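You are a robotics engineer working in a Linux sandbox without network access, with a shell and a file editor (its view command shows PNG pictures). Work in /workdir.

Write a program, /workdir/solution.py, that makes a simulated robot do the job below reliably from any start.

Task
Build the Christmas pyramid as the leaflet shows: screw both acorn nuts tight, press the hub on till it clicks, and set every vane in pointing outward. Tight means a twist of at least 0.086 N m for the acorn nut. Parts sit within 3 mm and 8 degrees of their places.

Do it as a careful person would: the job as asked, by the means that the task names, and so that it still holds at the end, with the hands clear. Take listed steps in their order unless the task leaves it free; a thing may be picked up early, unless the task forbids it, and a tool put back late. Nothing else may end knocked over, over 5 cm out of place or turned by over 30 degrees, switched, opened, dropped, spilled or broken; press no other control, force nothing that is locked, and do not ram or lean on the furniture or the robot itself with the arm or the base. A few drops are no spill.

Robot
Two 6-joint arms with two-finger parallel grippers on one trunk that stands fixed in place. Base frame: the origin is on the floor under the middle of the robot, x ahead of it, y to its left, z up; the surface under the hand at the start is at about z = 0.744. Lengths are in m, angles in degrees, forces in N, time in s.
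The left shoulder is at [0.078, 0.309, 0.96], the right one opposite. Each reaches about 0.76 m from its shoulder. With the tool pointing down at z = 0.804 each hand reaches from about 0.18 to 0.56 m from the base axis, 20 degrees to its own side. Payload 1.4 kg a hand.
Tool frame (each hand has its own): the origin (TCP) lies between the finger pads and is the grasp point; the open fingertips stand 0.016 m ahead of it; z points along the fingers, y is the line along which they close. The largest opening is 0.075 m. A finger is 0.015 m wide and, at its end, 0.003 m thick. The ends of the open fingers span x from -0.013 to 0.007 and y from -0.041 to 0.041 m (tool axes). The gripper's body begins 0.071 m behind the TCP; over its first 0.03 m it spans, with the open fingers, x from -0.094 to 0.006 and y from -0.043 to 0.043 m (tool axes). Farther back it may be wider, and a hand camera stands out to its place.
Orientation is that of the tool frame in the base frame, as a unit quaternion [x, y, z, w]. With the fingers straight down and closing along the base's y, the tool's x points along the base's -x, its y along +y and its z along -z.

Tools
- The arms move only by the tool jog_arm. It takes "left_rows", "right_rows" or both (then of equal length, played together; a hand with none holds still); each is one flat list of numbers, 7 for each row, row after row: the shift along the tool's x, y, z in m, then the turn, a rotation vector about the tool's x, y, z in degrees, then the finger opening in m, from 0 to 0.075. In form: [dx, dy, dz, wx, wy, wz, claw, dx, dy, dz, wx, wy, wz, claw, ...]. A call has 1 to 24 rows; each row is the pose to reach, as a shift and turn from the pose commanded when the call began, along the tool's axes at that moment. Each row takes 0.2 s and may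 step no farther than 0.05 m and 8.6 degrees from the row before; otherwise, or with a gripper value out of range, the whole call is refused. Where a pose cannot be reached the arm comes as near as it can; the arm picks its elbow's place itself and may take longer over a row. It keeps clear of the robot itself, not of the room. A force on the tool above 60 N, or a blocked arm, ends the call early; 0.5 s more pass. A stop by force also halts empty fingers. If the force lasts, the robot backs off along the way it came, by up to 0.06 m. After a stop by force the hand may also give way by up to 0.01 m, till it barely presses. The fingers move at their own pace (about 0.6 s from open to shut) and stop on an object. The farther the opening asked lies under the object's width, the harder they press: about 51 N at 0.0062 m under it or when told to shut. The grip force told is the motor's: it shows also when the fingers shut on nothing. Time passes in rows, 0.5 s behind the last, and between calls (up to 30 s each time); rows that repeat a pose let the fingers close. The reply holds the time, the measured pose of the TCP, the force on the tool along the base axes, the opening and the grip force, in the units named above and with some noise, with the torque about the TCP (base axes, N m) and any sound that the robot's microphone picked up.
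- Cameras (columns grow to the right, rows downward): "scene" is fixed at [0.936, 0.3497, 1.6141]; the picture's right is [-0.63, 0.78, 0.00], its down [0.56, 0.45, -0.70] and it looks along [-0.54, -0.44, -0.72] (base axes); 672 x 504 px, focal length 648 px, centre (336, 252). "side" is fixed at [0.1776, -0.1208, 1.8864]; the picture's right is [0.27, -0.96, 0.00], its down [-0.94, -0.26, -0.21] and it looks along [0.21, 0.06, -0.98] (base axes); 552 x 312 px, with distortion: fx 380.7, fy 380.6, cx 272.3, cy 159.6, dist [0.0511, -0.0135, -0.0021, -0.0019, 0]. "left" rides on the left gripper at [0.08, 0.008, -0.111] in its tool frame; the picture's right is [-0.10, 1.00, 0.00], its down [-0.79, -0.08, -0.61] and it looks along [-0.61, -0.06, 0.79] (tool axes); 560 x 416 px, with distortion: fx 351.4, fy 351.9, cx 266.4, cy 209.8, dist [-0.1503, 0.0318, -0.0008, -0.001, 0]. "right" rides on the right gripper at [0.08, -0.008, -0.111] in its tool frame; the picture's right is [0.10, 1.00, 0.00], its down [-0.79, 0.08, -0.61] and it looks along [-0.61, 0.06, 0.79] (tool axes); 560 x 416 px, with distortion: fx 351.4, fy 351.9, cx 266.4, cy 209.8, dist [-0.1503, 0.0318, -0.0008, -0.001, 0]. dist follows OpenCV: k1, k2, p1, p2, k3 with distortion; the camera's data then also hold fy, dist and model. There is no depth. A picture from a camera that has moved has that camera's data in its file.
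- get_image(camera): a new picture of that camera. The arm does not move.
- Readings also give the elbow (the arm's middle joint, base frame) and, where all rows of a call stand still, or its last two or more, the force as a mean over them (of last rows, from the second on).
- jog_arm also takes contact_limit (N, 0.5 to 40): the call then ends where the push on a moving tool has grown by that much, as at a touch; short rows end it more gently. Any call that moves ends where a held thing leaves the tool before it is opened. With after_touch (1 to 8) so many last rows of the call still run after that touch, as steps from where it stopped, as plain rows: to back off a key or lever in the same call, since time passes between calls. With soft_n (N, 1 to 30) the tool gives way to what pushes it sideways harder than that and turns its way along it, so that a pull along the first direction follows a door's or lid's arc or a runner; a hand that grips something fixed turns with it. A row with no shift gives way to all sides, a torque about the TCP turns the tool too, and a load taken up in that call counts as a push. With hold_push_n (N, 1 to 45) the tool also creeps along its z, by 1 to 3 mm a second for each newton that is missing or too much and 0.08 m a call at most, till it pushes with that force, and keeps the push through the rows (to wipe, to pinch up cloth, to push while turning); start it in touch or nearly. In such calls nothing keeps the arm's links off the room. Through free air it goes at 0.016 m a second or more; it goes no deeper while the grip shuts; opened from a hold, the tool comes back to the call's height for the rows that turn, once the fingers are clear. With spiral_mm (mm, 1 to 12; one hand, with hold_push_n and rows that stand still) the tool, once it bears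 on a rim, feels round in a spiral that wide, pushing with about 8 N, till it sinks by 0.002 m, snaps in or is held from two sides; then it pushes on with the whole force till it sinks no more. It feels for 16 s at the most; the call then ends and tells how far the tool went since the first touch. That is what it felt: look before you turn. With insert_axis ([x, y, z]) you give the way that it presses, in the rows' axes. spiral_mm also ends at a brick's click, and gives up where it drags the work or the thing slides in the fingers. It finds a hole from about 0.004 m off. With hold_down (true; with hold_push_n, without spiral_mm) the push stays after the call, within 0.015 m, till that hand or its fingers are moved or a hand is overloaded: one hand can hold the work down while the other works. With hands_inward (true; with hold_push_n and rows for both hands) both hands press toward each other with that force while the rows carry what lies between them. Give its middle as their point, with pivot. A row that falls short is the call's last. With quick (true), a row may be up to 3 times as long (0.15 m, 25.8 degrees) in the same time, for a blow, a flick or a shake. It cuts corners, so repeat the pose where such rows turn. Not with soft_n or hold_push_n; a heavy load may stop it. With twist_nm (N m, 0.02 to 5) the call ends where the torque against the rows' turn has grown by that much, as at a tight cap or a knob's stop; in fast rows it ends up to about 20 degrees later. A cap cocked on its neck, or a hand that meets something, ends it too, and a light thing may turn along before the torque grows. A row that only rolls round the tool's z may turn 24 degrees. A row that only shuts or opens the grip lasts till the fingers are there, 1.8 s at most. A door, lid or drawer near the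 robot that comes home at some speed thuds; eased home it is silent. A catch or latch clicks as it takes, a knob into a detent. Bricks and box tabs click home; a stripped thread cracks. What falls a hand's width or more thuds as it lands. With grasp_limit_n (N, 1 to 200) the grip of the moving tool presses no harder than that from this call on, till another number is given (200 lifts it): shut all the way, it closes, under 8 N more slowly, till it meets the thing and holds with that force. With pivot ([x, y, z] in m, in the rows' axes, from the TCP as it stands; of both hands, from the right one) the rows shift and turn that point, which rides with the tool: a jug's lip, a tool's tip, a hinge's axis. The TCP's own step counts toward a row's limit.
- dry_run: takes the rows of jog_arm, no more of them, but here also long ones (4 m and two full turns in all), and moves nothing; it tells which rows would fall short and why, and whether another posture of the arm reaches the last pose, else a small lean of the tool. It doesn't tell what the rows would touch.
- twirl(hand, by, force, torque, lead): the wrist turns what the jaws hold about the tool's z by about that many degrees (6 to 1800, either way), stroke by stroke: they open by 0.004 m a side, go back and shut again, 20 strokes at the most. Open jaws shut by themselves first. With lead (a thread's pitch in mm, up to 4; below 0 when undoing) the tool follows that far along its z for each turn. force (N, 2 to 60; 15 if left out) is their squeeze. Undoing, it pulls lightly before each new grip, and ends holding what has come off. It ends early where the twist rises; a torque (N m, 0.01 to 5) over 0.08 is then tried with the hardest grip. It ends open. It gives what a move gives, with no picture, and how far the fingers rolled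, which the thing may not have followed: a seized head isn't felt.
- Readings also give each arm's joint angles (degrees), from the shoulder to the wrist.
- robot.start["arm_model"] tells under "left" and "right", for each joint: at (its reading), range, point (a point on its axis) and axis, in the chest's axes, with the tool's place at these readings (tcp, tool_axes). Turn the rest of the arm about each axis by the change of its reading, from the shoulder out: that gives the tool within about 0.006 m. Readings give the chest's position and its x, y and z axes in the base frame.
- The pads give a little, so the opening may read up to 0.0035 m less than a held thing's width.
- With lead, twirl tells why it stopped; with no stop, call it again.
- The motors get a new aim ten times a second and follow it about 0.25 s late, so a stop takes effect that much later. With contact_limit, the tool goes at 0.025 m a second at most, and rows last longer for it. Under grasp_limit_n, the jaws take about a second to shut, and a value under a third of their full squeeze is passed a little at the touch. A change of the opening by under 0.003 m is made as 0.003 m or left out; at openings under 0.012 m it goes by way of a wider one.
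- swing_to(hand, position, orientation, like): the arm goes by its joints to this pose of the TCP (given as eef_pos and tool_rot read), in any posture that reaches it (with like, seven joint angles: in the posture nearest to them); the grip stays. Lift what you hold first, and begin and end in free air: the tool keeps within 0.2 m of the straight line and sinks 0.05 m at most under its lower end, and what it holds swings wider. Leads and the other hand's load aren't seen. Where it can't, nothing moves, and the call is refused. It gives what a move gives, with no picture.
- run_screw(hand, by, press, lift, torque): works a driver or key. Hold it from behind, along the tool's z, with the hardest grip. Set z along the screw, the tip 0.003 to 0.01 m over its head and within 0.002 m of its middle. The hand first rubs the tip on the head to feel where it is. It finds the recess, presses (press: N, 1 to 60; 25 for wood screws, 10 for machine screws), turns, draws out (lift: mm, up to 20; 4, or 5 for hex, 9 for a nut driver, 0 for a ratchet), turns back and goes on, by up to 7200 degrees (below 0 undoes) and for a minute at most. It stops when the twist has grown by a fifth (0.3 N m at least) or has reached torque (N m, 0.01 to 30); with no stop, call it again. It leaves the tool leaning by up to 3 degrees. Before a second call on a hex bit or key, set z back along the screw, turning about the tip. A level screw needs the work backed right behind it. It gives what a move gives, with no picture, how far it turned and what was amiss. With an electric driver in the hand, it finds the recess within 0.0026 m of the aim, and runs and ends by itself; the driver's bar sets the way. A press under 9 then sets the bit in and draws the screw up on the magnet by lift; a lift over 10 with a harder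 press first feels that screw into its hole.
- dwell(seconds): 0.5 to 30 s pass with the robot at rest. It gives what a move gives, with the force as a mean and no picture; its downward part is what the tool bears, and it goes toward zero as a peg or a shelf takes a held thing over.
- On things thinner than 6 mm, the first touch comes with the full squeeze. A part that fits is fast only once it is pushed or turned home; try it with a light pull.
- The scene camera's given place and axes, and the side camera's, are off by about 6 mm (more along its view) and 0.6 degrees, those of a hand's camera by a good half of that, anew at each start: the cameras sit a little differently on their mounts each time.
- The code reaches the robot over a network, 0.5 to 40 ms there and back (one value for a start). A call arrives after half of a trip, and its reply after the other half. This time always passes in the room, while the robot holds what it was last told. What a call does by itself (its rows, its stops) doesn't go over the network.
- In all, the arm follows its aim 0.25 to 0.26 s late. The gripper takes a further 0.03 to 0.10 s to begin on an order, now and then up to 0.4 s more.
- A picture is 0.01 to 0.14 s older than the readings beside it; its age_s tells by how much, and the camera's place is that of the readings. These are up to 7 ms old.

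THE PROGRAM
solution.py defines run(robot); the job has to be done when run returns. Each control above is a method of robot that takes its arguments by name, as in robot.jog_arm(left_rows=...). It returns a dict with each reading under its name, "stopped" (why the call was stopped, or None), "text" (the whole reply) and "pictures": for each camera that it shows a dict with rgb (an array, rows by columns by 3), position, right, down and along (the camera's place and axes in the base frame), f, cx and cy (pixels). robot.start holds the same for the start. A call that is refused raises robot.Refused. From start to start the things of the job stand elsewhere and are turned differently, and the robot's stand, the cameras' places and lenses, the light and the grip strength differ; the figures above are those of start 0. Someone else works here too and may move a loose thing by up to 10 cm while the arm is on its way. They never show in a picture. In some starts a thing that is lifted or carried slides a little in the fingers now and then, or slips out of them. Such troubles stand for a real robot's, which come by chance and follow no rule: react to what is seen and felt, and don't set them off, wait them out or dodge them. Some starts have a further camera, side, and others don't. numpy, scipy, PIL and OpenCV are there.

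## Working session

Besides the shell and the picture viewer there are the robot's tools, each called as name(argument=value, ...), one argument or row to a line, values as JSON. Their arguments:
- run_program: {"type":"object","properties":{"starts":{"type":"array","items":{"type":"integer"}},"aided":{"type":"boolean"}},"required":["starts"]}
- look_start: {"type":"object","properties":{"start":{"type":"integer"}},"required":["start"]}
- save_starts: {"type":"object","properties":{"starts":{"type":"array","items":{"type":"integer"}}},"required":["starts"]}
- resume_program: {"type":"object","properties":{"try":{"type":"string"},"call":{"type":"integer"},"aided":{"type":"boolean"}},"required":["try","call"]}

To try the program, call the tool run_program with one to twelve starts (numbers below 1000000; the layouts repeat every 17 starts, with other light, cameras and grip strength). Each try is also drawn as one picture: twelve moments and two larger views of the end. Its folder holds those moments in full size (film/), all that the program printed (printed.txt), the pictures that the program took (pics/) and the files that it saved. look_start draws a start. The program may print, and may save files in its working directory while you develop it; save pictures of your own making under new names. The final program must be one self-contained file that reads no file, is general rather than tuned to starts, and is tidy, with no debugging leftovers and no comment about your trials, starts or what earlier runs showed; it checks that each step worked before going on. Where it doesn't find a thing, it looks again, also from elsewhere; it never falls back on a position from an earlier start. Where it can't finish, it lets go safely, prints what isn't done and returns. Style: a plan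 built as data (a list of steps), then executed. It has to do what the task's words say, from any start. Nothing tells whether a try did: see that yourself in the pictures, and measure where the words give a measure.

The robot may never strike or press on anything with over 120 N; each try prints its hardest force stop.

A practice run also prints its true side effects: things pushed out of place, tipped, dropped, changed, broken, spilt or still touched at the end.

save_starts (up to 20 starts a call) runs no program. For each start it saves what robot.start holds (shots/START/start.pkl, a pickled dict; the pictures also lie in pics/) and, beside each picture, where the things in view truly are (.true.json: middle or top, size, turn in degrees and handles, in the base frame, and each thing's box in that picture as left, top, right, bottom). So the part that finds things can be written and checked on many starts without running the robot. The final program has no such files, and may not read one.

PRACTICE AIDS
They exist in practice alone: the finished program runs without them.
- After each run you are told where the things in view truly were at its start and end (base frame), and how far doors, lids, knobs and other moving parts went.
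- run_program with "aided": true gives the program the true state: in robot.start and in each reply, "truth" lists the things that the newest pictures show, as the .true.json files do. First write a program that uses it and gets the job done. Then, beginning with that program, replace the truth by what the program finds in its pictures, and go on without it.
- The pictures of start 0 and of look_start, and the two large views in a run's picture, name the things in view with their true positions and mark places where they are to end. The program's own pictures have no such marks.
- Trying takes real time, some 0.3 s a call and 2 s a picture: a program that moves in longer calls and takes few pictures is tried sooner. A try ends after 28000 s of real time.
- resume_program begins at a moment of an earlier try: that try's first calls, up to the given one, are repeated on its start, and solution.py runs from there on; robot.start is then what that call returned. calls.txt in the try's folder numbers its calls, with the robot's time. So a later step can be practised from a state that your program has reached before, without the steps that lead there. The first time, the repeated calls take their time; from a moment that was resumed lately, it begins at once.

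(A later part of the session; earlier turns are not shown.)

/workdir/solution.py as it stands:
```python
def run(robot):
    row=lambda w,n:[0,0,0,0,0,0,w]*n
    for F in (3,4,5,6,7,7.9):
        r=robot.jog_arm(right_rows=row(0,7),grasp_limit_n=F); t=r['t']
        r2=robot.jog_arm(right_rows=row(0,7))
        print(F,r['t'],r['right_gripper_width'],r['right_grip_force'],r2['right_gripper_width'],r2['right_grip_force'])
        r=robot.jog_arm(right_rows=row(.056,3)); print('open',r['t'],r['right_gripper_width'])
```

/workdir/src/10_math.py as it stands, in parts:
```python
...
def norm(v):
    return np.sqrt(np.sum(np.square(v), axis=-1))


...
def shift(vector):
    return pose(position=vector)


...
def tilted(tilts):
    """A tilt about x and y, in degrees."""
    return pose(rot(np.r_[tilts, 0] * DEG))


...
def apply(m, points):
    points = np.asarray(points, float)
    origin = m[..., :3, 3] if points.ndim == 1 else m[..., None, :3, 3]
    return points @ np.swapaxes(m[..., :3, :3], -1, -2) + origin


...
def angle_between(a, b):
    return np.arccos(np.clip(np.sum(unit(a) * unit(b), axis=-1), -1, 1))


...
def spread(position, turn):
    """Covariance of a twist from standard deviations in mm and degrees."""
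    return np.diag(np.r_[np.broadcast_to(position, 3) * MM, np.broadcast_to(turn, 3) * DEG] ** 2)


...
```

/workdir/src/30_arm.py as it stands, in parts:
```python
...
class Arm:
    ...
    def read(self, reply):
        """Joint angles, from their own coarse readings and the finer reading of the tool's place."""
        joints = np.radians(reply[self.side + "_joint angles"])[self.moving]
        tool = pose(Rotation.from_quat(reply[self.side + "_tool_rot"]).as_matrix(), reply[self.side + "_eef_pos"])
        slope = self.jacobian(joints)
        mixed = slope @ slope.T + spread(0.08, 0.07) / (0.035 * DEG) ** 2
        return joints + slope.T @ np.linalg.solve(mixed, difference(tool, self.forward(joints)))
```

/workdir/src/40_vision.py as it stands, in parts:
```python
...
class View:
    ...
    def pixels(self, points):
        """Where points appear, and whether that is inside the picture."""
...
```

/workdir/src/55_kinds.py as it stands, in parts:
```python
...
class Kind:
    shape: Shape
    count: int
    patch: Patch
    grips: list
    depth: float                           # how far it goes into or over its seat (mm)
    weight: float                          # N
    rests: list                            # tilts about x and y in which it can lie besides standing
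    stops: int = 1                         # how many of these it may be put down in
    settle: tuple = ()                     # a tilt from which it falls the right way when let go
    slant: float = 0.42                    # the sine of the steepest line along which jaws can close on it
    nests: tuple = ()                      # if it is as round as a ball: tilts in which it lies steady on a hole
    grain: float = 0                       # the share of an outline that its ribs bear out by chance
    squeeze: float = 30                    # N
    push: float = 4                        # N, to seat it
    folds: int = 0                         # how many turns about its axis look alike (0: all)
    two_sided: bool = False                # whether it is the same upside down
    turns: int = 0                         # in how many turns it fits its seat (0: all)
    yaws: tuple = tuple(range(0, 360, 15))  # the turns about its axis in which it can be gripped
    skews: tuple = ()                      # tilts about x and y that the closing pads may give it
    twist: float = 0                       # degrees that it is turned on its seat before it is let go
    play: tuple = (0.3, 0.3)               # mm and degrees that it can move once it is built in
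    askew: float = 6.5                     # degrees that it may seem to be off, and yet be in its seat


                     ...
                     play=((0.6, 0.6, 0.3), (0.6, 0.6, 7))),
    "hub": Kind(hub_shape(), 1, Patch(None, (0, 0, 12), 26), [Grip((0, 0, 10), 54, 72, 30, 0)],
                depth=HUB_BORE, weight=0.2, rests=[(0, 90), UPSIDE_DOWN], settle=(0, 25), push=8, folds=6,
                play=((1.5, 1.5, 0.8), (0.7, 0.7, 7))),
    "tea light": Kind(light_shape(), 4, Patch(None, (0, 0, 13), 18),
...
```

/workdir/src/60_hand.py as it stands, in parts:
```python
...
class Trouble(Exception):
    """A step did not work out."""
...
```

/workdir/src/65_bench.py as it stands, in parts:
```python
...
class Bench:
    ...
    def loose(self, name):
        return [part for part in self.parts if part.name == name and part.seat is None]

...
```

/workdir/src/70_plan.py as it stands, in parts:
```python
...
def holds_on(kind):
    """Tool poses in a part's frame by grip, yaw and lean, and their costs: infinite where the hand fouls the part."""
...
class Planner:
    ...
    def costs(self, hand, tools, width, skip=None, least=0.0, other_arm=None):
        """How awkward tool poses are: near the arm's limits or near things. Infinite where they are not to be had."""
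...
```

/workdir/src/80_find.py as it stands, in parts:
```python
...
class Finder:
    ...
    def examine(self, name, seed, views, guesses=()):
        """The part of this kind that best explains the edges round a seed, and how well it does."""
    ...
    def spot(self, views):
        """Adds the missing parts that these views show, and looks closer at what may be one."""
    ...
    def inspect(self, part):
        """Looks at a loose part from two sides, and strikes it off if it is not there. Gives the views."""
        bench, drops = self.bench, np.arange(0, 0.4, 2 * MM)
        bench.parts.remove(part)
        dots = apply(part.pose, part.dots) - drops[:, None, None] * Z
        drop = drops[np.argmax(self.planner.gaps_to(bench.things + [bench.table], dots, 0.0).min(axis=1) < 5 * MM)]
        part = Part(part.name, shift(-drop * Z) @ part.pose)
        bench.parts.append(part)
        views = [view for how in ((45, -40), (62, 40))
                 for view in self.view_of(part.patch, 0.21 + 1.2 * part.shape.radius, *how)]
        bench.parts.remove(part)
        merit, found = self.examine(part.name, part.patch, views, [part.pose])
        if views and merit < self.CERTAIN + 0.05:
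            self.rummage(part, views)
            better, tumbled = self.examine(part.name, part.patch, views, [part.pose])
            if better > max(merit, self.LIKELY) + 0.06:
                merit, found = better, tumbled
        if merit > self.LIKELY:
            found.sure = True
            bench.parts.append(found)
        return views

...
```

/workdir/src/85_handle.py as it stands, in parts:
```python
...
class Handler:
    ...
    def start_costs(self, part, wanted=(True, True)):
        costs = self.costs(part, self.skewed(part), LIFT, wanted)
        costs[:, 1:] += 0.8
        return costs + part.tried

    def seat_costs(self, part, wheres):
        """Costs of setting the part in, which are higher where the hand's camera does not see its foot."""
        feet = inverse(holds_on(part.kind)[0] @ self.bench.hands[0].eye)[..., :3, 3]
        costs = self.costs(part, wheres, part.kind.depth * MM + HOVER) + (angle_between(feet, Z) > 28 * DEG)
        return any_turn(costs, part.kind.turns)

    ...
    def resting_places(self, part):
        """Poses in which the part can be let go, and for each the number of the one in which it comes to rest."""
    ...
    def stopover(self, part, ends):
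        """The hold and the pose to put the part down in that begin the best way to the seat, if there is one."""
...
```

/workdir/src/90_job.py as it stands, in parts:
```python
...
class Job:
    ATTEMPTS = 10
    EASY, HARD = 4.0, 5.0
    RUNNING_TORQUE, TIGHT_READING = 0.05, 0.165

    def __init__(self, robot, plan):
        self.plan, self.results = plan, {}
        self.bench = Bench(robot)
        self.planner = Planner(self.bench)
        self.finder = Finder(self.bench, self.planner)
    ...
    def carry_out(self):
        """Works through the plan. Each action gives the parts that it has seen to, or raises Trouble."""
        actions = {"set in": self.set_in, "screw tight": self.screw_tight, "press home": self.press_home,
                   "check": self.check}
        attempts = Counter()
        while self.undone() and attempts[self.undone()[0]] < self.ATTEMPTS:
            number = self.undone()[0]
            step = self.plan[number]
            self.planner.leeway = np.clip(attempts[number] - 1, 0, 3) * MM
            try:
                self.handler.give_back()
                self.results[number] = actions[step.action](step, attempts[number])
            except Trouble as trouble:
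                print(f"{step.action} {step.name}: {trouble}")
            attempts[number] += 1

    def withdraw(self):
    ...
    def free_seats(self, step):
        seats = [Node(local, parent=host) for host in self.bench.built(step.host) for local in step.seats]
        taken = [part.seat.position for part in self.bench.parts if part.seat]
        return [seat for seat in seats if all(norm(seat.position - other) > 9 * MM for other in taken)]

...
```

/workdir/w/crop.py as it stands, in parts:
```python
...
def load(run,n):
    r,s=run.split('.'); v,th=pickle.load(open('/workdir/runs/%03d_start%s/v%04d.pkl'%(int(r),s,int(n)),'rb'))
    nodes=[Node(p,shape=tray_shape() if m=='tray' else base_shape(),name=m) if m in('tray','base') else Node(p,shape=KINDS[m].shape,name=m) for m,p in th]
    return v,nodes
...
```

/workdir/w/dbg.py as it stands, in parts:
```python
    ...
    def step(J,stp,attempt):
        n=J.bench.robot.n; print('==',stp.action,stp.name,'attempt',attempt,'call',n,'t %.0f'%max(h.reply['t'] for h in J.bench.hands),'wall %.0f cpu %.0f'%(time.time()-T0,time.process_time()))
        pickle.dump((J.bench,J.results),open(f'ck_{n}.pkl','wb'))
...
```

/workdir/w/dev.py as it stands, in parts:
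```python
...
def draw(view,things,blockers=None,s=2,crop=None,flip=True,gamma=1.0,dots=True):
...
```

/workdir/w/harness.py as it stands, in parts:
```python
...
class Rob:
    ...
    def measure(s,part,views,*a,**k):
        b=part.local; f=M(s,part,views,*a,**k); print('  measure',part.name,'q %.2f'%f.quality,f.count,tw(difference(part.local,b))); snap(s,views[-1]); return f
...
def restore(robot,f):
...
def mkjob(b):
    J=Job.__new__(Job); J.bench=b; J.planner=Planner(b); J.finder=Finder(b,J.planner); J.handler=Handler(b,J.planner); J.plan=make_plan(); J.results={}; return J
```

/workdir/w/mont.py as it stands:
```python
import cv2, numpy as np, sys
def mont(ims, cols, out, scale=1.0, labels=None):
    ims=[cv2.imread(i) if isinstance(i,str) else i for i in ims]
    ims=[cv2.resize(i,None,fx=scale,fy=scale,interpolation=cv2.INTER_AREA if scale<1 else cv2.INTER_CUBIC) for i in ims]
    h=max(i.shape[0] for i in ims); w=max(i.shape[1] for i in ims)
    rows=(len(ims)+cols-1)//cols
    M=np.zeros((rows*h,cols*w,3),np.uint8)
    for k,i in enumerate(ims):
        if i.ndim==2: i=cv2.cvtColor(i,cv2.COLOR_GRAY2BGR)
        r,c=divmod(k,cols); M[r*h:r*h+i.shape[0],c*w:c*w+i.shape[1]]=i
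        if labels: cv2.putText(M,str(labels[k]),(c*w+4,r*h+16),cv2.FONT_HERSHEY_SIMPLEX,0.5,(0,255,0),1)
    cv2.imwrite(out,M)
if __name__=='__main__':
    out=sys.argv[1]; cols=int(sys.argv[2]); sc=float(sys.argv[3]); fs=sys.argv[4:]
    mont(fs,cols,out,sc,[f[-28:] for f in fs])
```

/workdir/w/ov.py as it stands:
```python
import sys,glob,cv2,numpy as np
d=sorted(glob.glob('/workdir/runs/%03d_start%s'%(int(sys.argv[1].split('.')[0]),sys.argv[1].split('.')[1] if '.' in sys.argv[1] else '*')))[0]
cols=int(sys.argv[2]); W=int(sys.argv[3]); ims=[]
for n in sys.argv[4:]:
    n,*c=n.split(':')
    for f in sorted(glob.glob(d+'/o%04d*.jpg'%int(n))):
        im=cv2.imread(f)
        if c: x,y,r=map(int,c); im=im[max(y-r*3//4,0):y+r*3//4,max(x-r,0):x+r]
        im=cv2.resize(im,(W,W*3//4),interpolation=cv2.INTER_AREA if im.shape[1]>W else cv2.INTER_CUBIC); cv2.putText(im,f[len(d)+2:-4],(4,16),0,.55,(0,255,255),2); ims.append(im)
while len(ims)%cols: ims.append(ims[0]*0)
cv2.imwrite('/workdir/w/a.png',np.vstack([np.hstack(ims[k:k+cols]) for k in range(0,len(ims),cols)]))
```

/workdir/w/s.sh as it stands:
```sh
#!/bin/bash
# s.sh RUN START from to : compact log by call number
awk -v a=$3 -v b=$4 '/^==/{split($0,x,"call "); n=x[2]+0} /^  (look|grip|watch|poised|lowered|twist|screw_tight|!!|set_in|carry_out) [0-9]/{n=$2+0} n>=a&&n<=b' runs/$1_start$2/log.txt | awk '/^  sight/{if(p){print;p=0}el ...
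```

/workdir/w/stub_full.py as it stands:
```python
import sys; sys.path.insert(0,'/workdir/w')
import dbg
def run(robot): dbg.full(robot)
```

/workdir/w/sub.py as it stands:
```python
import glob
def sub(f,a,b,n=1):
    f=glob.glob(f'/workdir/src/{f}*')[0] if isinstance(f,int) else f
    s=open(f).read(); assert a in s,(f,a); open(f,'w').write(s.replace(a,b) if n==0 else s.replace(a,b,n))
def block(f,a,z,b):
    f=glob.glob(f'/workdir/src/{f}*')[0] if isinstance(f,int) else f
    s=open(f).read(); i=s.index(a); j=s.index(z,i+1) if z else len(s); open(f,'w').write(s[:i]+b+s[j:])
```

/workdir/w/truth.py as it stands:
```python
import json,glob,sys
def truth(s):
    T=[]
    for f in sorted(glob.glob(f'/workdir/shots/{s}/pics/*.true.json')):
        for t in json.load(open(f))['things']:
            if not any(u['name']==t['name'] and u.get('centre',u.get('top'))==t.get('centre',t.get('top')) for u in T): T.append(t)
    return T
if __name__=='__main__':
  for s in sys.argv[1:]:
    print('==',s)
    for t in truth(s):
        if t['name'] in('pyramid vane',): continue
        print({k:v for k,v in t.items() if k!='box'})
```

```bash
cd /workdir && sed -n 684,690p runs/043_start88/calls.txt | cut -c1-260; cd w; python ov.py 43.88 2 700 658 684; cat ../src/60_hand.py | sed -n 175,302p
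```

```text
684 1618.8 s get_image
685 1621.2 s jog_arm
686 1622.7 s jog_arm
687 1624.7 s jog_arm
688 1625.8 s jog_arm
689 1627.6 s jog_arm
690 1633.0 s jog_arm
    def loosen(self, doubt=0):
        """Frees the camera's node for a fit, as far as its pose is unsure. Gives that pose's slope by the state."""
        tool, eye = self.pose, self.camera.position
        carried = lever(eye - tool[:3, 3])
        by_joint = carried @ self.arm.jacobian(self.true_joints(self.joints))
        slope = np.hstack([by_joint, by_joint * self.overhang(self.joints), lever(eye - self.arm.foot),
                           block_diag(tool[:3, :3], tool[:3, :3]), carried * self.arm.stretch(self.joints), carried])
        self.cov[self.REST, self.REST] += doubt
        self.camera.cov = slope @ self.cov @ slope.T
        return slope

    def forget(self):
        """Lets what was learnt of the last posture fade with the way gone since."""
        way = self.joints - self.seen_at
        keep = np.ones(36)
        keep[self.REST] = np.exp(-norm(way) / 0.6 - 0.01)
        self.state, self.cov, self.seen_at = self.state * keep, self.cov * np.outer(keep, keep), self.joints
        play = self.arm.jacobian(self.joints) * self.UNSURE_PLAY * min(norm(way) / DEG, 1)
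        self.cov[self.REST, self.REST] += (1 - keep[-1] ** 2) * self.REST_COV + play @ play.T
        self.update_nodes()

    def learn(self, slope, twist, cov):
        """Takes over what a fit made of slope @ state: its change and its new covariance."""
        before = slope @ self.cov @ slope.T
        gain = np.linalg.solve(before, slope @ self.cov).T
        self.state = self.state + gain @ twist
        self.cov = self.cov - gain @ (before - cov) @ gain.T
        self.cov = (self.cov + self.cov.T) / 2
        self.update_nodes()

    # Moving.

    def friction(self, joints):
        """How far each joint trails its command."""
        return self.drag[:, 1] + np.abs(self.overhang(joints)) * [0, 0.8, 0.2, 0.5, 0, 0] * DEG

    def learn_drag(self, lead, miss):
        """A Kalman filter for each joint's standing error and friction, from where a free move ended."""
        slopes = np.c_[np.ones(6), lead]
        self.drag_cov += np.diag([0.025, 0.012]) ** 2 * DEG ** 2
        along = np.einsum("jab,jb->ja", self.drag_cov, slopes) * (np.abs(lead) > 0.9)[:, None]
        gains = along / (np.sum(along * slopes, axis=1) + (0.22 * DEG) ** 2)[:, None]
        self.drag += gains * np.clip(miss, -0.8 * DEG, 0.8 * DEG)[:, None]
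        self.drag_cov -= gains[:, :, None] * along[:, None]

    def send(self, commands, **options):
        """Plays joint commands as rows. Tells whether they ran to their end."""
        tools = [self.command]
        for tool in self.arm.forward(np.array(commands)):
            step = difference(tool, tools[-1])
            count = int(max(norm(step[:3]) / 0.048, norm(step[3:]) / (8.4 * DEG))) + 1
            tools += list(nudged(tools[-1], np.linspace(0, step, count + 1)[1:]))
        for first in range(1, len(tools), 24):
            steps = inverse(self.command) @ tools[first:first + 24]
            shifts, turns = np.round(steps[:, :3, 3], 4), np.round(rotvec(steps[:, :3, :3]) / DEG, 2)
            rows = np.c_[shifts, turns, np.full(len(steps), self.opening)]
            reply = self.robot.jog_arm(**{self.side + "_rows": rows.ravel().tolist()}, **options)
            self.command = self.command @ pose(rot(turns[-1] * DEG), shifts[-1])
            done = not reply["stopped"] and "out of reach" not in reply["text"]
            if not done:
                self.command = self.arm.forward(self.arm.read(reply))
                self.adrift = self.partner.adrift = True
                break
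        self.note(reply)
        if self.held is not None and ("left the tool" in reply["text"] or self.width < 1.5 * MM):
            part, self.held = self.held, None
            part.fix_to(None)
            raise Trouble(f"the {part.name} slipped out of the fingers")
        return done

    def anchor(self):
        """Rows count from the last command, which any stop leaves unknown. A swing on the spot sets it anew."""
        if self.adrift:
            tool, like = self.arm.forward(self.joints), list(self.reply[self.side + "_joint angles"])
            position, turn = np.round(tool[:3, 3], 4), np.round(Rotation.from_matrix(tool[:3, :3]).as_quat(), 4)
            with contextlib.suppress(self.robot.Refused):
                self.note(self.robot.swing_to(hand=self.side, position=position.tolist(), orientation=turn.tolist(),
                                              like=like))
                self.command, self.adrift = pose(Rotation.from_quat(turn).as_matrix(), position), False

    def strain(self, joints, force, torque=(0, 0, 0)):
        """How far the joints' commands must lead for the pads to exert a force and a torque."""
        torque = torque + np.cross(self.tool_at(joints)[:3, :3] @ PAD, force)
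        return self.arm.jacobian(self.true_joints(joints)).T @ np.r_[force, torque] / self.STIFFNESS

    def resting(self, joints):
        """The command that just holds a posture."""
        return joints + self.drag[:, 0] + (0 if self.held is None else self.strain(joints, self.held.kind.weight * Z))

    def follow(self, path, free=False, **options):
        """Runs through postures, a row each, with every joint led by as much as it trails."""
        lead, commands = np.zeros(6), []
        for joints in path:
            lead = np.clip(lead + (joints - self.joints) / (0.1 * DEG), -1, 1)
            commands.append(self.resting(joints) + lead * self.friction(joints))
            self.pass_through(joints)
        done = self.send(commands, **options)
        if done and free:
            miss = path[-1] - self.joints
            self.adrift |= np.abs(miss).max() > 2 * DEG
            if not self.adrift:
                self.learn_drag(lead, miss)
            self.adrift |= norm(self.arm.jacobian(self.joints)[:3] @ miss) > 4 * MM
        return done

    def press(self, force, torque=(0, 0, 0), rows=3):
        """Leans on what the hand touches."""
        strain = self.strain(self.joints, force, torque)
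        return self.send([self.resting(self.joints) + strain * min((k + 1) / rows, 1) for k in range(rows + 2)])

    def line(self, start, goal, step):
        """Postures along the straight way between two tool poses, and the room they leave to the limits."""
        way = difference(goal, start)
        count = int(max(norm(way[:3]), norm(way[3:]) * 0.12) / step) + 1
        return self.solve(nudged(start, np.linspace(0, way, count + 1)[1:]))

    def glide(self, *goals, step=4 * MM, **options):
        """Moves along straight lines, as far as the arm reaches."""
        self.anchor()
        paths, rooms = zip(*(self.line(a, b, step) for a, b in zip((self.pose,) + goals, goals)))
        path = np.vstack(paths)[np.minimum.accumulate(np.concatenate(rooms)) > DEG]
        return len(path) > 0 and self.follow(path, **options)

    def jaws(self, opening, squeeze=None):
        self.opening = float(np.clip(opening, 0, OPEN))
        rows, options = (7, {"grasp_limit_n": squeeze}) if squeeze else (3, {})
        return self.send([self.resting(self.joints)] * rows, **options)
```

View /workdir/w/a.png

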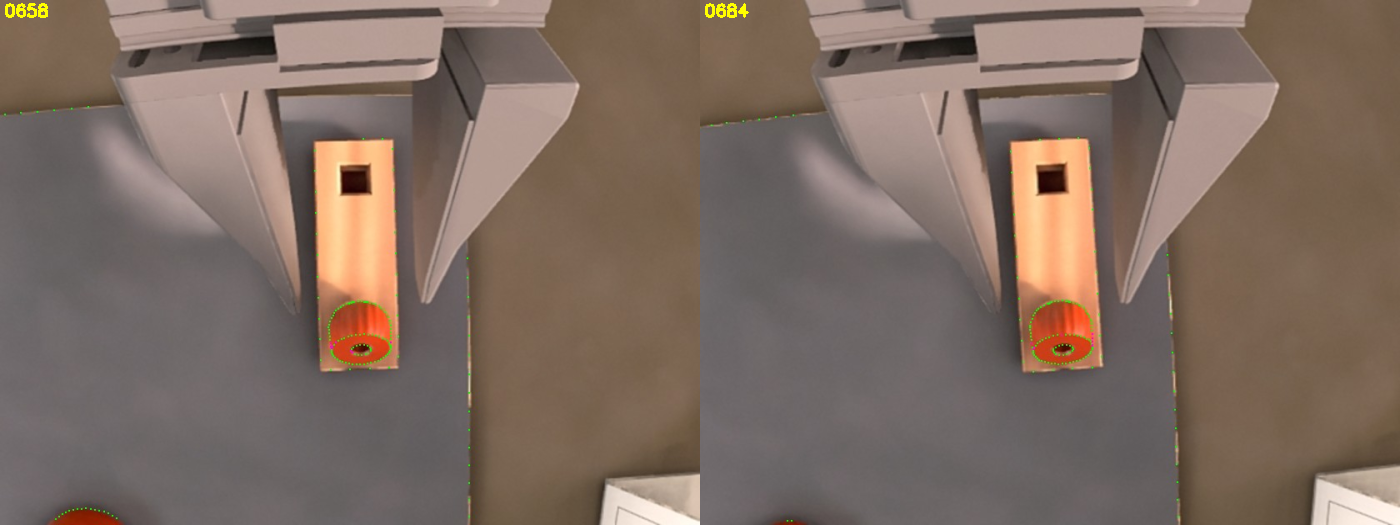

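```bash
cd /workdir && grep -n "Trouble" src/*.py | cut -c1-170; sed -n 1,40p src/70_plan.py; sed -n 112,250p src/70_plan.py
```

```text
src/60_hand.py:53:class Trouble(Exception):
src/60_hand.py:242:            raise Trouble(f"the {part.name} slipped out of the fingers")
src/70_plan.py:180:            raise Trouble(f"out of reach for the {hand.side} hand")
src/70_plan.py:187:            raise Trouble(f"no clear way for the {hand.side} hand")
src/70_plan.py:192:            raise Trouble(f"the {hand.side} hand was stopped on its way")
src/70_plan.py:244:        except Trouble:
src/80_find.py:86:                raise Trouble("the kit is nowhere to be seen")
src/80_find.py:250:        with contextlib.suppress(Trouble):
src/85_handle.py:105:            raise Trouble(f"there is no room to put the {part.name} down")
src/85_handle.py:143:            raise Trouble(f"the {part.name} cannot be taken where it lies")
src/85_handle.py:172:            raise Trouble(f"the {part.name} is not between the fingers")
src/85_handle.py:188:            raise Trouble(f"the {part.name} is not where it was")
src/85_handle.py:223:            raise Trouble(f"the {part.name} cannot be set down as it is held")
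src/85_handle.py:234:            with contextlib.suppress(Trouble):
src/85_handle.py:316:        raise Trouble(f"the {part.name} does not go in")
src/85_handle.py:336:            with contextlib.suppress(Trouble):
src/90_job.py:48:        """Works through the plan. Each action gives the parts that it has seen to, or raises Trouble."""
src/90_job.py:59:            except Trouble as trouble:
src/90_job.py:66:        with contextlib.suppress(Trouble, bench.robot.Refused):
src/90_job.py:69:            with contextlib.suppress(Trouble, bench.robot.Refused):
src/90_job.py:85:                raise Trouble(f"a {part.name} is not seen in its seat")
src/90_job.py:101:            raise Trouble(f"no {name} is to be seen")
src/90_job.py:122:            raise Trouble(f"the {step.name} cannot be brought to its seat")
src/90_job.py:132:            raise Trouble(f"the {part.name} is not seen in its seat")
src/90_job.py:159:            raise Trouble(f"no hand reaches the seat of the {name}")
src/90_job.py:190:            raise Trouble("the carousel cannot be turned")
src/90_job.py:209:            raise Trouble("no hand can turn the nut")
src/90_job.py:246:        raise Trouble("the nut does not get tight")
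src/90_job.py:276:            raise Trouble("no hand reaches the hub")
src/90_job.py:297:            raise Trouble("the hub was not heard to click")
src/90_job.py:305:    except (Trouble, robot.Refused) as trouble:


# ---------------------------------------------------------------------------
# Planning: clear postures, and clear ways between them.
# ---------------------------------------------------------------------------

LEANS = np.unique(np.outer((-1, 1), np.r_[0:43:7, 46:63:4, 68:181:8]))


@functools.lru_cache(maxsize=None)
def holds_on(kind):
    """Tool poses in a part's frame by grip, yaw and lean, and their costs: infinite where the hand fouls the part."""
    turns = spin(np.radians(kind.yaws))[:, None] @ pose(rot(np.outer(-LEANS * DEG, Y)) @ DOWN)
    tools, costs = [], []
    for grip in kind.grips:
        tools.append(at(*grip.point) @ tilted((grip.roll, 0)) @ turns @ shift(-PAD))
        balls, clear = gripper_balls(grip.width * MM), True
        for solid in kind.shape.solids:
            gripped = solid.distance(np.array([grip.point]) * MM)[0] < 0
            narrow = not grip.roll and np.ptp(solid.corners[:, 1]) < grip.width * MM
            chosen = balls[:len(PALM_BALLS)] if gripped or narrow else balls
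            centres = apply(tools[-1], chosen[:, :3])
            gaps = solid.distance(centres.reshape(-1, 3)).reshape(centres.shape[:-1]) - chosen[:, 3]
            clear &= gaps.min(axis=-1) > 1.5 * MM
        costs.append(np.where(clear, grip.cost, np.inf))
    return np.array(tools), np.array(costs)


class Planner:
    MARGIN = 14 * MM

    def __init__(self, bench):
        self.bench = bench
        self.leeway = 0.0  # how much of the padding round the hands may be used up

    def gaps_to(self, nodes, centres, radii):
        """How far balls are from these nodes, up to the margin."""
        points, radii = centres.reshape(-1, 3), np.broadcast_to(radii, centres.shape[:-1]).ravel()
        gaps = np.full(len(points), self.MARGIN)
        low, high = points.T - (radii + self.MARGIN), points.T + (radii + self.MARGIN)
                   for up in (0.0, 0.025, 0.06, 0.11, 0.17, 0.25) for back in (-0.05, 0, 0.05, 0.13)]
        found, room = hand.solve(shift(np.array(offsets)) @ tool)
        return found[room > 3 * DEG]

    def route(self, hand, goal):
        """Corners of a short way in joint space that keeps the margin, save near its two ends."""
        ends, other = np.array([hand.joints, goal]), hand.partner
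        width, other_arm = max(hand.width, hand.opening), other.nodes(other.joints)
        end_centres, end_gaps = self.gaps(hand, ends, width, other_arm, load=hand.held)

        def spare(postures):
            centres, gaps = self.gaps(hand, postures, width, other_arm, load=hand.held)
            ways = [norm(centres - end) for end in end_centres]
            needs = [gap.min() / 2 + gap / 2 - 2 * MM + 0.12 * way for gap, way in zip(end_gaps, ways)]
            lows = [end[:, 2].min() - 8 * MM + 0.5 * way for end, way in zip(end_centres, ways)]
            over = centres[..., 2] - np.minimum(np.minimum(*lows), self.bench.kit.position[2] + 60 * MM)
            return np.minimum(gaps - np.minimum(np.minimum(*needs), self.MARGIN - MM), over).min(axis=1)

        def snag(a, b):
            postures = np.linspace(a, b, int(norm((b - a) * hand.LEVERS) / 0.009) + 4)
            for sample in (postures[2::5], postures):
                spares = spare(sample)
                if spares.min() < 0:
                    return sample[np.argmin(spares)]
            return None

        if snag(*ends) is None:
            return ends
        nodes = np.vstack([self.stations(hand, joints) for joints in (ends[0], ends[1], ends.mean(axis=0))])
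        for _ in range(3):
            nodes = np.vstack([ends, nodes[spare(nodes) >= 0]]) if len(nodes) else ends
            way = self.shortest(nodes * hand.LEVERS, lambda a, b: snag(nodes[a], nodes[b]), hand.LEVERS)
            if way:
                return nodes[way]
            scatter = nodes[RANDOM.integers(len(nodes), size=150)] + RANDOM.normal(size=(150, 6)) * 0.05 / hand.LEVERS
            nodes = np.vstack([nodes[2:], np.clip(scatter, *(hand.arm.limits + [8 * DEG, -16 * DEG]).T)])
        return None

    @staticmethod
    def shortest(points, snag, scale):
        """The shortest way from point 0 to point 1. Legs are checked only once a way would use them."""
        legs = points - points[:, None]
        squares = norm(legs) ** 2 + 1e-9
        lengths, checked = norm(legs) + 0.03, set()
        for _ in range(90):
            distances, before = dijkstra(lengths, indices=0, return_predecessors=True)
            if distances[1] == np.inf:
                break
            way = [1]
            while way[0] != 0:
                way.insert(0, before[way[0]])
            for a, b in set(zip(way, way[1:])) - checked:
                found = snag(a, b)
                if found is not None:
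                    offsets = found * scale - points[:, None]
                    share = np.clip(np.sum(offsets * legs, axis=2) / squares, 0, 1)
                    lengths += 0.1 * np.exp(-(norm(offsets - share[..., None] * legs) / 0.04) ** 2)
                    lengths[a, b] = lengths[b, a] = np.inf
                    break
                checked.add((a, b))
            else:
                return way
        return None

    def travel(self, hand, tool):
        """Takes the hand through free air to a pose."""
        goal, room = hand.solve(tool)
        if room < DEG:
            raise Trouble(f"out of reach for the {hand.side} hand")
        hand.anchor()
        corners, path = self.route(hand, goal), []
        if corners is None:
            hand.glide(shift(0.05 * Z) @ hand.pose, step=8 * MM)
            corners = self.route(hand, goal)
        if corners is None:
            raise Trouble(f"no clear way for the {hand.side} hand")
        for a, b in zip(corners, corners[1:]):
            count = int(max(norm((b - a) * hand.LEVERS) / 0.024, norm(b - a) / (5 * DEG))) + 2
            path += [a + (b - a) * np.sin(np.pi / 2 * (k + 1) / count) ** 2 for k in range(count)]
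        if not hand.follow(path + [goal], free=True) and norm((goal - hand.joints) * hand.LEVERS) > 0.02:
            raise Trouble(f"the {hand.side} hand was stopped on its way")

    @staticmethod
    def eyes(hand, target, distance):
        """Camera poses round a target, and for each its share of the distance, its steepness and its swing."""
        options = np.array(list(itertools.product((1, 1.25, 1.6), range(15, 91, 10), range(-100, 101, 20))), float)
        pitch, yaw = options[:, 1] * DEG, heading(target - hand.arm.foot) + options[:, 2] * DEG
        along = np.c_[np.cos(pitch) * np.cos(yaw), np.cos(pitch) * np.sin(yaw), -np.sin(pitch)]
        right = np.c_[-np.sin(yaw), np.cos(yaw), 0 * yaw]
        axes = np.stack([right, np.cross(along, right), along], axis=-1)
        return pose(axes @ rot(-8 * DEG * X), target - along * distance * options[:, :1]), options.T

    def handiest(self, hand, eyes, misses, other_arm=None):
        """The tool pose for the best of these camera poses, and its cost."""
        tools = eyes @ inverse(hand.eye)
        misses = misses + 10 * (norm(tools[:, :3, 3] - hand.arm.foot) < 0.16)
        for chosen in np.array_split(np.argsort(misses), 5):
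            costs = misses[chosen] + self.costs(hand, tools[chosen], OPEN, None, self.MARGIN - MM, other_arm)
            if costs.min() < np.inf:
                return tools[chosen[np.argmin(costs)]], costs.min()
        return None, np.inf

    def viewpoint(self, hand, target, distance, steep, swing):
        """Where a hand sees the target, about this steeply and this far round from its arm's side."""
        eyes, (shares, steeps, swings) = self.eyes(hand, target, distance)
        misses = 4 * (shares - 1) + ((steeps - steep) / 20) ** 2 + ((swings - swing) / 30) ** 2
        return self.handiest(hand, eyes, misses)

    def vantage(self, worker, tools):
        """Where the other hand sees a held part across the worker's own line of sight, clear of these tool poses."""
        helper, part = worker.partner, worker.held
        target = (part.position + part.middle) / 2 - 10 * MM * Z
        eyes, (shares, steeps, _) = self.eyes(helper, target, 0.24 + 0.5 * part.shape.radius)
        places = eyes[:, :3, 3]
        probes = apply(part.pose, np.vstack([part.dots[::len(part.dots) // 6 + 1], np.outer((0, -5, -10), Z) * MM]))
        blockers = worker.nodes(worker.joints) + [thing for thing in self.bench.things if thing is not part]
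        hidden = np.zeros((len(probes), len(places)), bool)
        for node, (k, probe) in itertools.product(blockers, enumerate(probes)):
            hidden[k] |= node.shape.blocks(*(apply(inverse(node.pose), p) for p in (probe, places)), 0)
        along = unit(target - places) @ unit(target - worker.camera.position)
        misses = 3 * (shares - 1) + ((steeps - 28) / 20) ** 2 + 6 * along ** 4 + 6 * hidden.mean(axis=0)
        other_arm = [node for joints in (worker.joints, *worker.solve(tools)[0]) for node in worker.nodes(joints)]
        return self.handiest(helper, eyes, misses, other_arm)[0]

    def park(self, hand):
        if norm(difference(hand.pose, hand.berth) * np.repeat([1, 0.1], 3)) > 0.04:
            self.travel(hand, hand.berth)

    def go(self, hand, tool):
        """Gets the other arm out of the way, if need be by making room for it, then travels."""
        try:
            self.park(hand.partner)
        except Trouble:
            self.park(hand)
            self.park(hand.partner)
        self.travel(hand, tool)
```

```bash
cd /workdir && sed -n 53,56p src/60_hand.py && cat > w/e123.py <<'EOF'
from sub import *
import re
s=open('/workdir/src/60_hand.py').read(); i=s.index('class Trouble'); j=s.index('\n\n\n',i)
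open('/workdir/src/60_hand.py','w').write(s[:j]+'\n\n\nclass Cramped(Trouble):\n    """No hand has the reach or the room for what is to be done."""'+s[j:])
for f,t in ((85,'f"the {part.name} cannot be taken'),(85,'f"the {part.name} cannot be set down'),(90,'f"no hand reaches the seat'),(90,'"the carousel cannot be turned'),(90,'"no hand can turn'),(90,'"no hand reaches the hub'),(90,'f"the {step.name} cannot be brought')):
    sub(f,'Trouble('+t,'Cramped('+t)
sub(90,"ATTEMPTS = 10","ATTEMPTS = 15")
sub(90,"        attempts = Counter()\n","        attempts, cramps = Counter(), Counter()\n")
sub(90,"np.clip(attempts[number] - 1, 0, 3)","np.clip(cramps[number] - 1, 0, 3)")
sub(90,"""                print(f"{step.action} {step.name}: {trouble}")
""","""                print(f"{step.action} {step.name}: {trouble}")
                cramps[number] += isinstance(trouble, Cramped)
""")
sub(80,"        bench, drops = self.bench, np.arange(0, 0.4, 2 * MM)\n","        bench, known, drops = self.bench, part, np.arange(0, 0.4, 2 * MM)\n")
sub(80,"""            found.sure = True
""","""            unmoved = norm(found.middle - known.middle) < 6 * MM and angle_between(found.axis, known.axis) < 15 * DEG
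            found.sure, found.tried = True, known.tried * unmoved
""")
EOF
cd w && python e123.py && cd .. && X='rummage\|still_there\| look' W=120 bash w/s.sh 043 87 440 490 | head -50
```

```text
class Trouble(Exception):
    """A step did not work out."""


 sight pillar q 0.77 236 [0 -0.1 -0.8 0 -0.2 0.1]
 poised 445 [-0.1 0.4 0.6 -0.1 0.1 0]
 lowered 451 False [2. -1.9 11.9 0.5 -0.2 14.6] w 19.4
 FORCED DROP row 1
set in pillar: the pillar slipped out of the fingers
== set in pillar attempt 2 call 456 t 1077
 inspect pillar [-6. 77. 28.] tilt 1
 examine 0.68 pillar [-3. 88. 26.] tilt 91
 choose take pillar L pose 0 grip 0 yaw 0 lean -180 cost inf
 choose take pillar L pose 0 grip 0 yaw 0 lean -180 cost inf
set in pillar: the pillar cannot be taken where it lies
== set in pillar attempt 3 call 460 t 1091
 inspect pillar [-3. 88. 26.] tilt 91
 examine 0.67 pillar [-4. 88. 29.] tilt 90
 examine 0.64 pillar [-5. 88. 29.] tilt 91
 choose take pillar L pose 0 grip 0 yaw 0 lean -180 cost inf
 choose take pillar L pose 0 grip 0 yaw 0 lean -180 cost inf
set in pillar: the pillar cannot be taken where it lies
== set in pillar attempt 4 call 464 t 1118
 inspect pillar [-4. 88. 29.] tilt 90
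 examine 0.67 pillar [-4. 88. 29.] tilt 91
 examine 0.67 pillar [-4. 88. 29.] tilt 91
 choose take pillar L pose 0 grip 1 yaw 330 lean 68 cost 15.1
 pick pillar q 0.74 209 [0.2 0.6 -0.5 -0.3 0.2 -0.1]
 grip 474 [-3.2 -0.9 6. 0.7 0.2 -0.4] w 17.1
 watch 479 2 angle 84 dist 357
 sight pillar q 0.81 379 [0.3 -1. 1.8 0.2 -0.4 -0.4] 0.77/186 0.75/193
 poised 485 [-0.1 -0.1 -1.1 0 0 -0.1]
```

```bash
cd /workdir && cp w/stub_full.py solution.py && cd w && export OMP_NUM_THREADS=1 OPENBLAS_NUM_THREADS=1 && (timeout 500 python mock.py 2 2>&1 | grep -v snap | tail -4 | cut -c1-200) & cd /workdir/w; export OMP_NUM_THREADS=1 OPENBLAS_NUM_THREADS=1; cat > t71.py <<'EOF'
from harness import *
b,k=restore(None,'043_start94/'+sys.argv[1]); J=mkjob(b)
V=[pickle.load(open(f'/workdir/runs/043_start94/v{int(n):04d}.pkl','rb'))[0] for n in sys.argv[2:]]
p=b.loose('hub')[0]; b.parts.remove(p)
m,q=J.finder.examine('hub',p.patch,V); print(m,q.tilt/DEG,q.middle)
b.parts.append(q); q.sure=True
seats=J.free_seats([s for s in J.plan if s.name=='hub'][0]); H=J.handler
ends=H.seat_costs(q,[s.pose for s in seats]).min(axis=1,keepdims=True)
h,w=H.stopover(q,ends); print(h,w)
J.finder.spot(V)
EOF
grep -n "inspect hub\|examine.*hub\|== set in hub" /workdir/runs/043_start94/log.txt | cut -c1-80 | head -20; wait
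```

```text
9:  examine 0.85 hub [-66. 208.   1.] tilt 0
842:== set in hub attempt 0 call 732 t 1637 wall 2784 cpu 162
850:== set in hub attempt 1 call 742 t 1656 wall 2803 cpu 163
851: inspect hub [-57.  82. 219.] tilt 1
914:  examine 0.58 hub [-116.  147.    1.] tilt 0
915:  examine 0.58 hub [-116.  147.    1.] tilt 0
916: inspect hub [-116.  147.    1.] tilt 0
919:  examine 0.61 hub [-116.  147.    1.] tilt 0
980:  examine 0.61 hub [-116.  147.    1.] tilt 0
988:== set in hub attempt 2 call 760 t 1714 wall 2878 cpu 188
989: inspect hub [-84.  85. 183.] tilt 1
1052:  examine 0.60 hub [-95. 124.   1.] tilt 0
1148:== set in hub attempt 3 call 856 t 1912 wall 3402 cpu 217
1149: inspect hub [-134.   93.   88.] tilt 1
1152:  examine 0.52 hub [-124.   83.   16.] tilt 94
1213:  examine 0.59 hub [-117.   84.   10.] tilt 19
1214:  examine 0.59 hub [-117.   84.   10.] tilt 18
1215: inspect hub [-117.   84.   10.] tilt 18
1218:  examine 0.61 hub [-117.   83.   10.] tilt 18
1279:  examine 0.60 hub [-117.   83.   10.] tilt 18
2 ok cpu 87 t 1620 calls 828 car:L-14/0.8 [77 47] spr:L100/0.5 STOP-spr:L100/7.4 TURN-car:R58/1.3 spr:L-54/4.8 [81 26] ang:L-35/2.0 [NONE] tea:L-7/3.4 [92 40] tea:L-42/2.6 [72 31] tea:L0/1.1 [91 40] t
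```

```bash
cd /workdir && sed -n 916,918p runs/043_start94/log.txt | cut -c1-30; ls runs/043_start94 | grep "^v07[45]"; cd w; export OMP_NUM_THREADS=1 OPENBLAS_NUM_THREADS=1; sed -i 's/^m,q=J.finder.examine(.hub.,p.patch,V)/m,q=J.finder.examine("hub",apply(b.kit.pose,np.array([-116,147,12])*MM),V)/' t71.py; python t71.py ck_742.pkl $(sed -n 917,918p ../runs/043_start94/log.txt | awk '{print $2}') 2>&1 | cut -c1-200 | tail
```

```text
 inspect hub [-116.  147.    1
  look 748 r q 0.79 [-3.   0.9
  look 750 r q 0.80 [ 0.7 -0.7
v0744.pkl
v0746.pkl
v0748.pkl
v0750.pkl
v0752.pkl
0.611221622142343 0.09698837140542477 [ 0.44 -0.03  0.76]
Hold(hand=<sol.Hand object at 0x7f98f183f110>, grip=Grip(point=(0, 0, 10), width=54, opening=72, back=30, cost=0, roll=0), tool=array([[ 0.5 , -0.87,  0.  ,  0.  ],
       [-0.87, -0.5 ,  0.  , -0.  ],
       [ 0.  ,  0.  , -1.  ,  0.02],
       [ 0.  ,  0.  ,  0.  ,  1.  ]])) [[ 1.    0.    0.    0.45]
 [ 0.    1.    0.   -0.03]
 [ 0.    0.    1.    0.75]
 [ 0.    0.    0.    1.  ]]
```

```bash
cd /workdir/w; export OMP_NUM_THREADS=1 OPENBLAS_NUM_THREADS=1; cat > t72.py <<'EOF'
from harness import *
b,k=restore(None,'043_start94/ck_742.pkl'); J=mkjob(b)
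V=[pickle.load(open(f'/workdir/runs/043_start94/v{int(n):04d}.pkl','rb'))[0] for n in (748,750)]
p=b.loose('hub')[0]; b.parts.remove(p)
m,q=J.finder.examine("hub",apply(b.kit.pose,np.array([-116,147,12])*MM),V)
up=q.local; ims=[]
for w in (up, up@shift(2*q.shape.centre)@tilted(UPSIDE_DOWN)):
    q.local=w; f=b.measure(q,V,spread((2,2,.4),(.4,.4,5))); print(f.quality,f.count,f.evidence)
    for v in V:
        im=draw(v,[q],s=4,gamma=.8); c=(v.pixels(q.middle)[0]*4).astype(int); ims.append(im[c[1]-200:c[1]+200,c[0]-200:c[0]+200])
cv2.imwrite('a.png',np.hstack(ims))
EOF
python t72.py; sed -n 236,246p ../src/40_vision.py; sed -n 288,336p ../src/40_vision.py
```

```text
0.6167227902483545 404 107.75600726033524
0.8599620803743157 208 106.07211271785766
    def __init__(self, views, things, free, blockers):
        self.views, self.things, self.free, self.blockers = views, things, free, blockers
        self.priors = [node.local for node in free]
        self.roots = np.zeros((6 * len(free),) * 2)
        for k, node in enumerate(free):
            values, vectors = np.linalg.eigh(node.cov)
            self.roots[6 * k:6 * k + 6, 6 * k:6 * k + 6] = vectors * np.sqrt(np.maximum(values, 0))
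        self.state = np.zeros(6 * len(free))
        self.information = np.eye(len(self.state))
        self.count, self.quality, self.outlines = 0, 0.0, []

        return self

    def refine(self, widths=(1.5, 0.9)):
        """Fine stage: weighted least squares on edges found across the outlines.

        Blur, glare and play put each outline a little off, so each may also shift and swell by itself.
        """
        self.count, self.quality = 0, 0.0
        for width in widths:
            if not self.trace():
                return self
            slopes, slacks, crossings = [], [], []
            for outline in self.outlines:
                pixels, normals, motion = outline.projected(self.free)
                spokes = pixels - pixels.mean(axis=0)
                slopes.append(np.einsum("ni,nik->nk", normals, motion) @ self.roots)
                slacks.append(self.SLACK * np.c_[normals, np.sum(normals * spokes, axis=1) / norm(spokes).mean()])
                crossings.append(outline.view.crossings(pixels, normals))
            slopes, (offsets, strengths) = np.c_[np.vstack(slopes), block_diag(*slacks)], np.hstack(crossings)
            state = start = np.r_[self.state, np.zeros(3 * len(slacks))]
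            for sigma in np.geomspace(width, 0.7, 6):
                gaps = offsets - (slopes @ (state - start))[:, None]
                likely = strengths * np.exp(-0.5 * (gaps / sigma) ** 2)
                shares = likely / (likely.sum(axis=1, keepdims=True) + 0.25) / self.EDGE_SIGMA ** 2
                self.information = (slopes.T * shares.sum(axis=1)) @ slopes + np.eye(len(state))
                state = state + np.linalg.solve(self.information, np.sum(shares * gaps, axis=1) @ slopes - state)
            self.place(state[:len(self.state)])
            self.count = len(gaps)
            self.quality = float(np.mean(np.max(strengths * np.exp(-0.5 * gaps ** 2), axis=1)))
        return self

    @property
    def evidence(self):
        """How many more edge points are borne out than chance would give."""
        return (self.quality - self.CHANCE) * self.count

    def covariance(self, node):
        roots = self.roots[6 * self.free.index(node):][:6]
        return roots @ np.linalg.inv(self.information)[:len(self.state), :len(self.state)] @ roots.T

    def support(self, host):
        """Mean support and number of the visible edge points of a thing and of what rides on it."""
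        values = np.concatenate([o.support() for o in self.outlines if o.thing.rides_on(host)] + [np.zeros(0)])
        return values.sum() / max(len(values), 1), len(values)


def camera_pose(picture):
    axes = np.array([picture["right"], picture["down"], picture["along"]], float).T
    return pose(Rotation.from_matrix(axes).as_matrix(), picture["position"])
```

View /workdir/w/a.png

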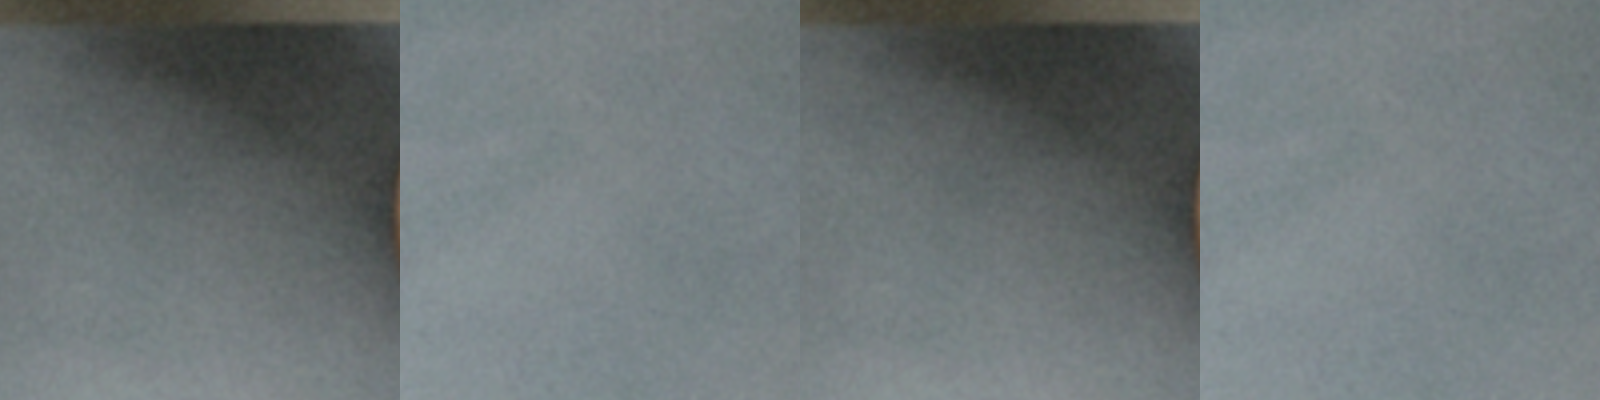

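```bash
cd /workdir/w; export OMP_NUM_THREADS=1 OPENBLAS_NUM_THREADS=1; python - <<'EOF'
from sub import *
sub(55,"push=8, folds=6,\n                play=","push=8, folds=6,\n                grain=0.15, play=")
sub(55,"that its ribs bear out by chance","that its ribs or its grain bear out by chance")
EOF
python t71.py ck_742.pkl 748 750 2>&1 | cut -c1-200 | tail
```

```text
0.8057203774090668 179.35922392980672 [ 0.44 -0.03  0.76]
None None
```

```bash
cd /workdir/w; export OMP_NUM_THREADS=1 OPENBLAS_NUM_THREADS=1; sed -i '$d' t71.py; cat >> t71.py <<'EOF'
L=lambda c:LEANS[c.min(axis=(0,1,2,3))<np.inf]
print('start',L(H.start_costs(q))); print('end',L(ends)); print('own',LEANS[holds_on(q.kind)[1].min(axis=(0,1))<np.inf])
W,R=H.resting_places(q); c=H.costs(q,W[:25])
for i in (0,1,4,13): print(i,R[i],W[i][:3,2],L(c[:,i:i+1]))
EOF
python t71.py ck_742.pkl 748 750 2>&1 | cut -c1-250 | tail
```

```text
0.8057203774090668 179.35922392980672 [ 0.44 -0.03  0.76]
None None
start []
end [-58 -54 -50 -46 -42 -35 -28 -21 -14  21  28  35  42  46  50  54  58  62  68  76  84  92]
own [-180 -172 -164 -156 -148 -140 -132 -124 -116 -108 -100  -92  -84  -76  -68  -62  -58  -54  -50  -46  -42  -35  -28  -21  -14   -7    0    7   14   21   28   35   42   46   50   54   58   62   68
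   76   84   92  100  108  116  124  132  140  148  156  164  172  180]
0 0 [0. 0. 1.] [-35 -28 -21 -14  -7   0   7  14  21  28  35  42  46  50  54  58  62  68]
1 1 [1. 0. 0.] [ 84  92 100 108 116 124 132 140 148 156]
4 4 [0. 1. 0.] [-100  -92  -84  -76  -68  -62  -58  -54  -50  -46  -42  -35   68   76   84   92  100  108  116  124  132]
13 0 [0.42 0.   0.91] [-62 -58 -54 -50 -46 -42 -35 -28 -21  21  28  35  42  46  50  54  58  62  68  76  84  92]
```

```bash
cd /workdir/w; export OMP_NUM_THREADS=1 OPENBLAS_NUM_THREADS=1; python - <<'EOF'
from sub import *
sub(55,"""Patch(None, (0, 0, 12), 26), [Grip((0, 0, 10), 54, 72, 30, 0)],
""","""Patch(None, (0, 0, 12), 26),
                [Grip((0, 0, 10), 54, 72, 30, 0), Grip((0, 0, 4), 54, 72, 30, 3)],
""")
EOF
python t71.py ck_742.pkl 748 750 2>&1 | cut -c1-250 | head -10
```

```text
0.8057203774090668 179.35922392980672 [ 0.44 -0.03  0.76]
Hold(hand=<sol.Hand object at 0x7fd2711fc1a0>, grip=Grip(point=(0, 0, 4), width=54, opening=72, back=30, cost=3, roll=0), tool=array([[ 0.65,  0.26, -0.72,  0.01],
       [-0.17,  0.97,  0.19, -0.  ],
       [ 0.74,  0.  ,  0.67, -0.  ],
       [ 0.  ,  0.  ,  0.  ,  1.  ]])) [[-0.    1.   -0.    0.42]
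 [-0.   -0.   -1.    0.3 ]
 [-1.    0.    0.    0.77]
 [ 0.    0.    0.    1.  ]]
start [-180 -172 -164 -156 -148 -140 -132 -124 -116 -108  140  148  156  164  172  180]
end [-58 -54 -50 -46 -42 -35 -28 -21 -14  21  28  35  42  46  50  54  58  62  68  76  84  92]
```

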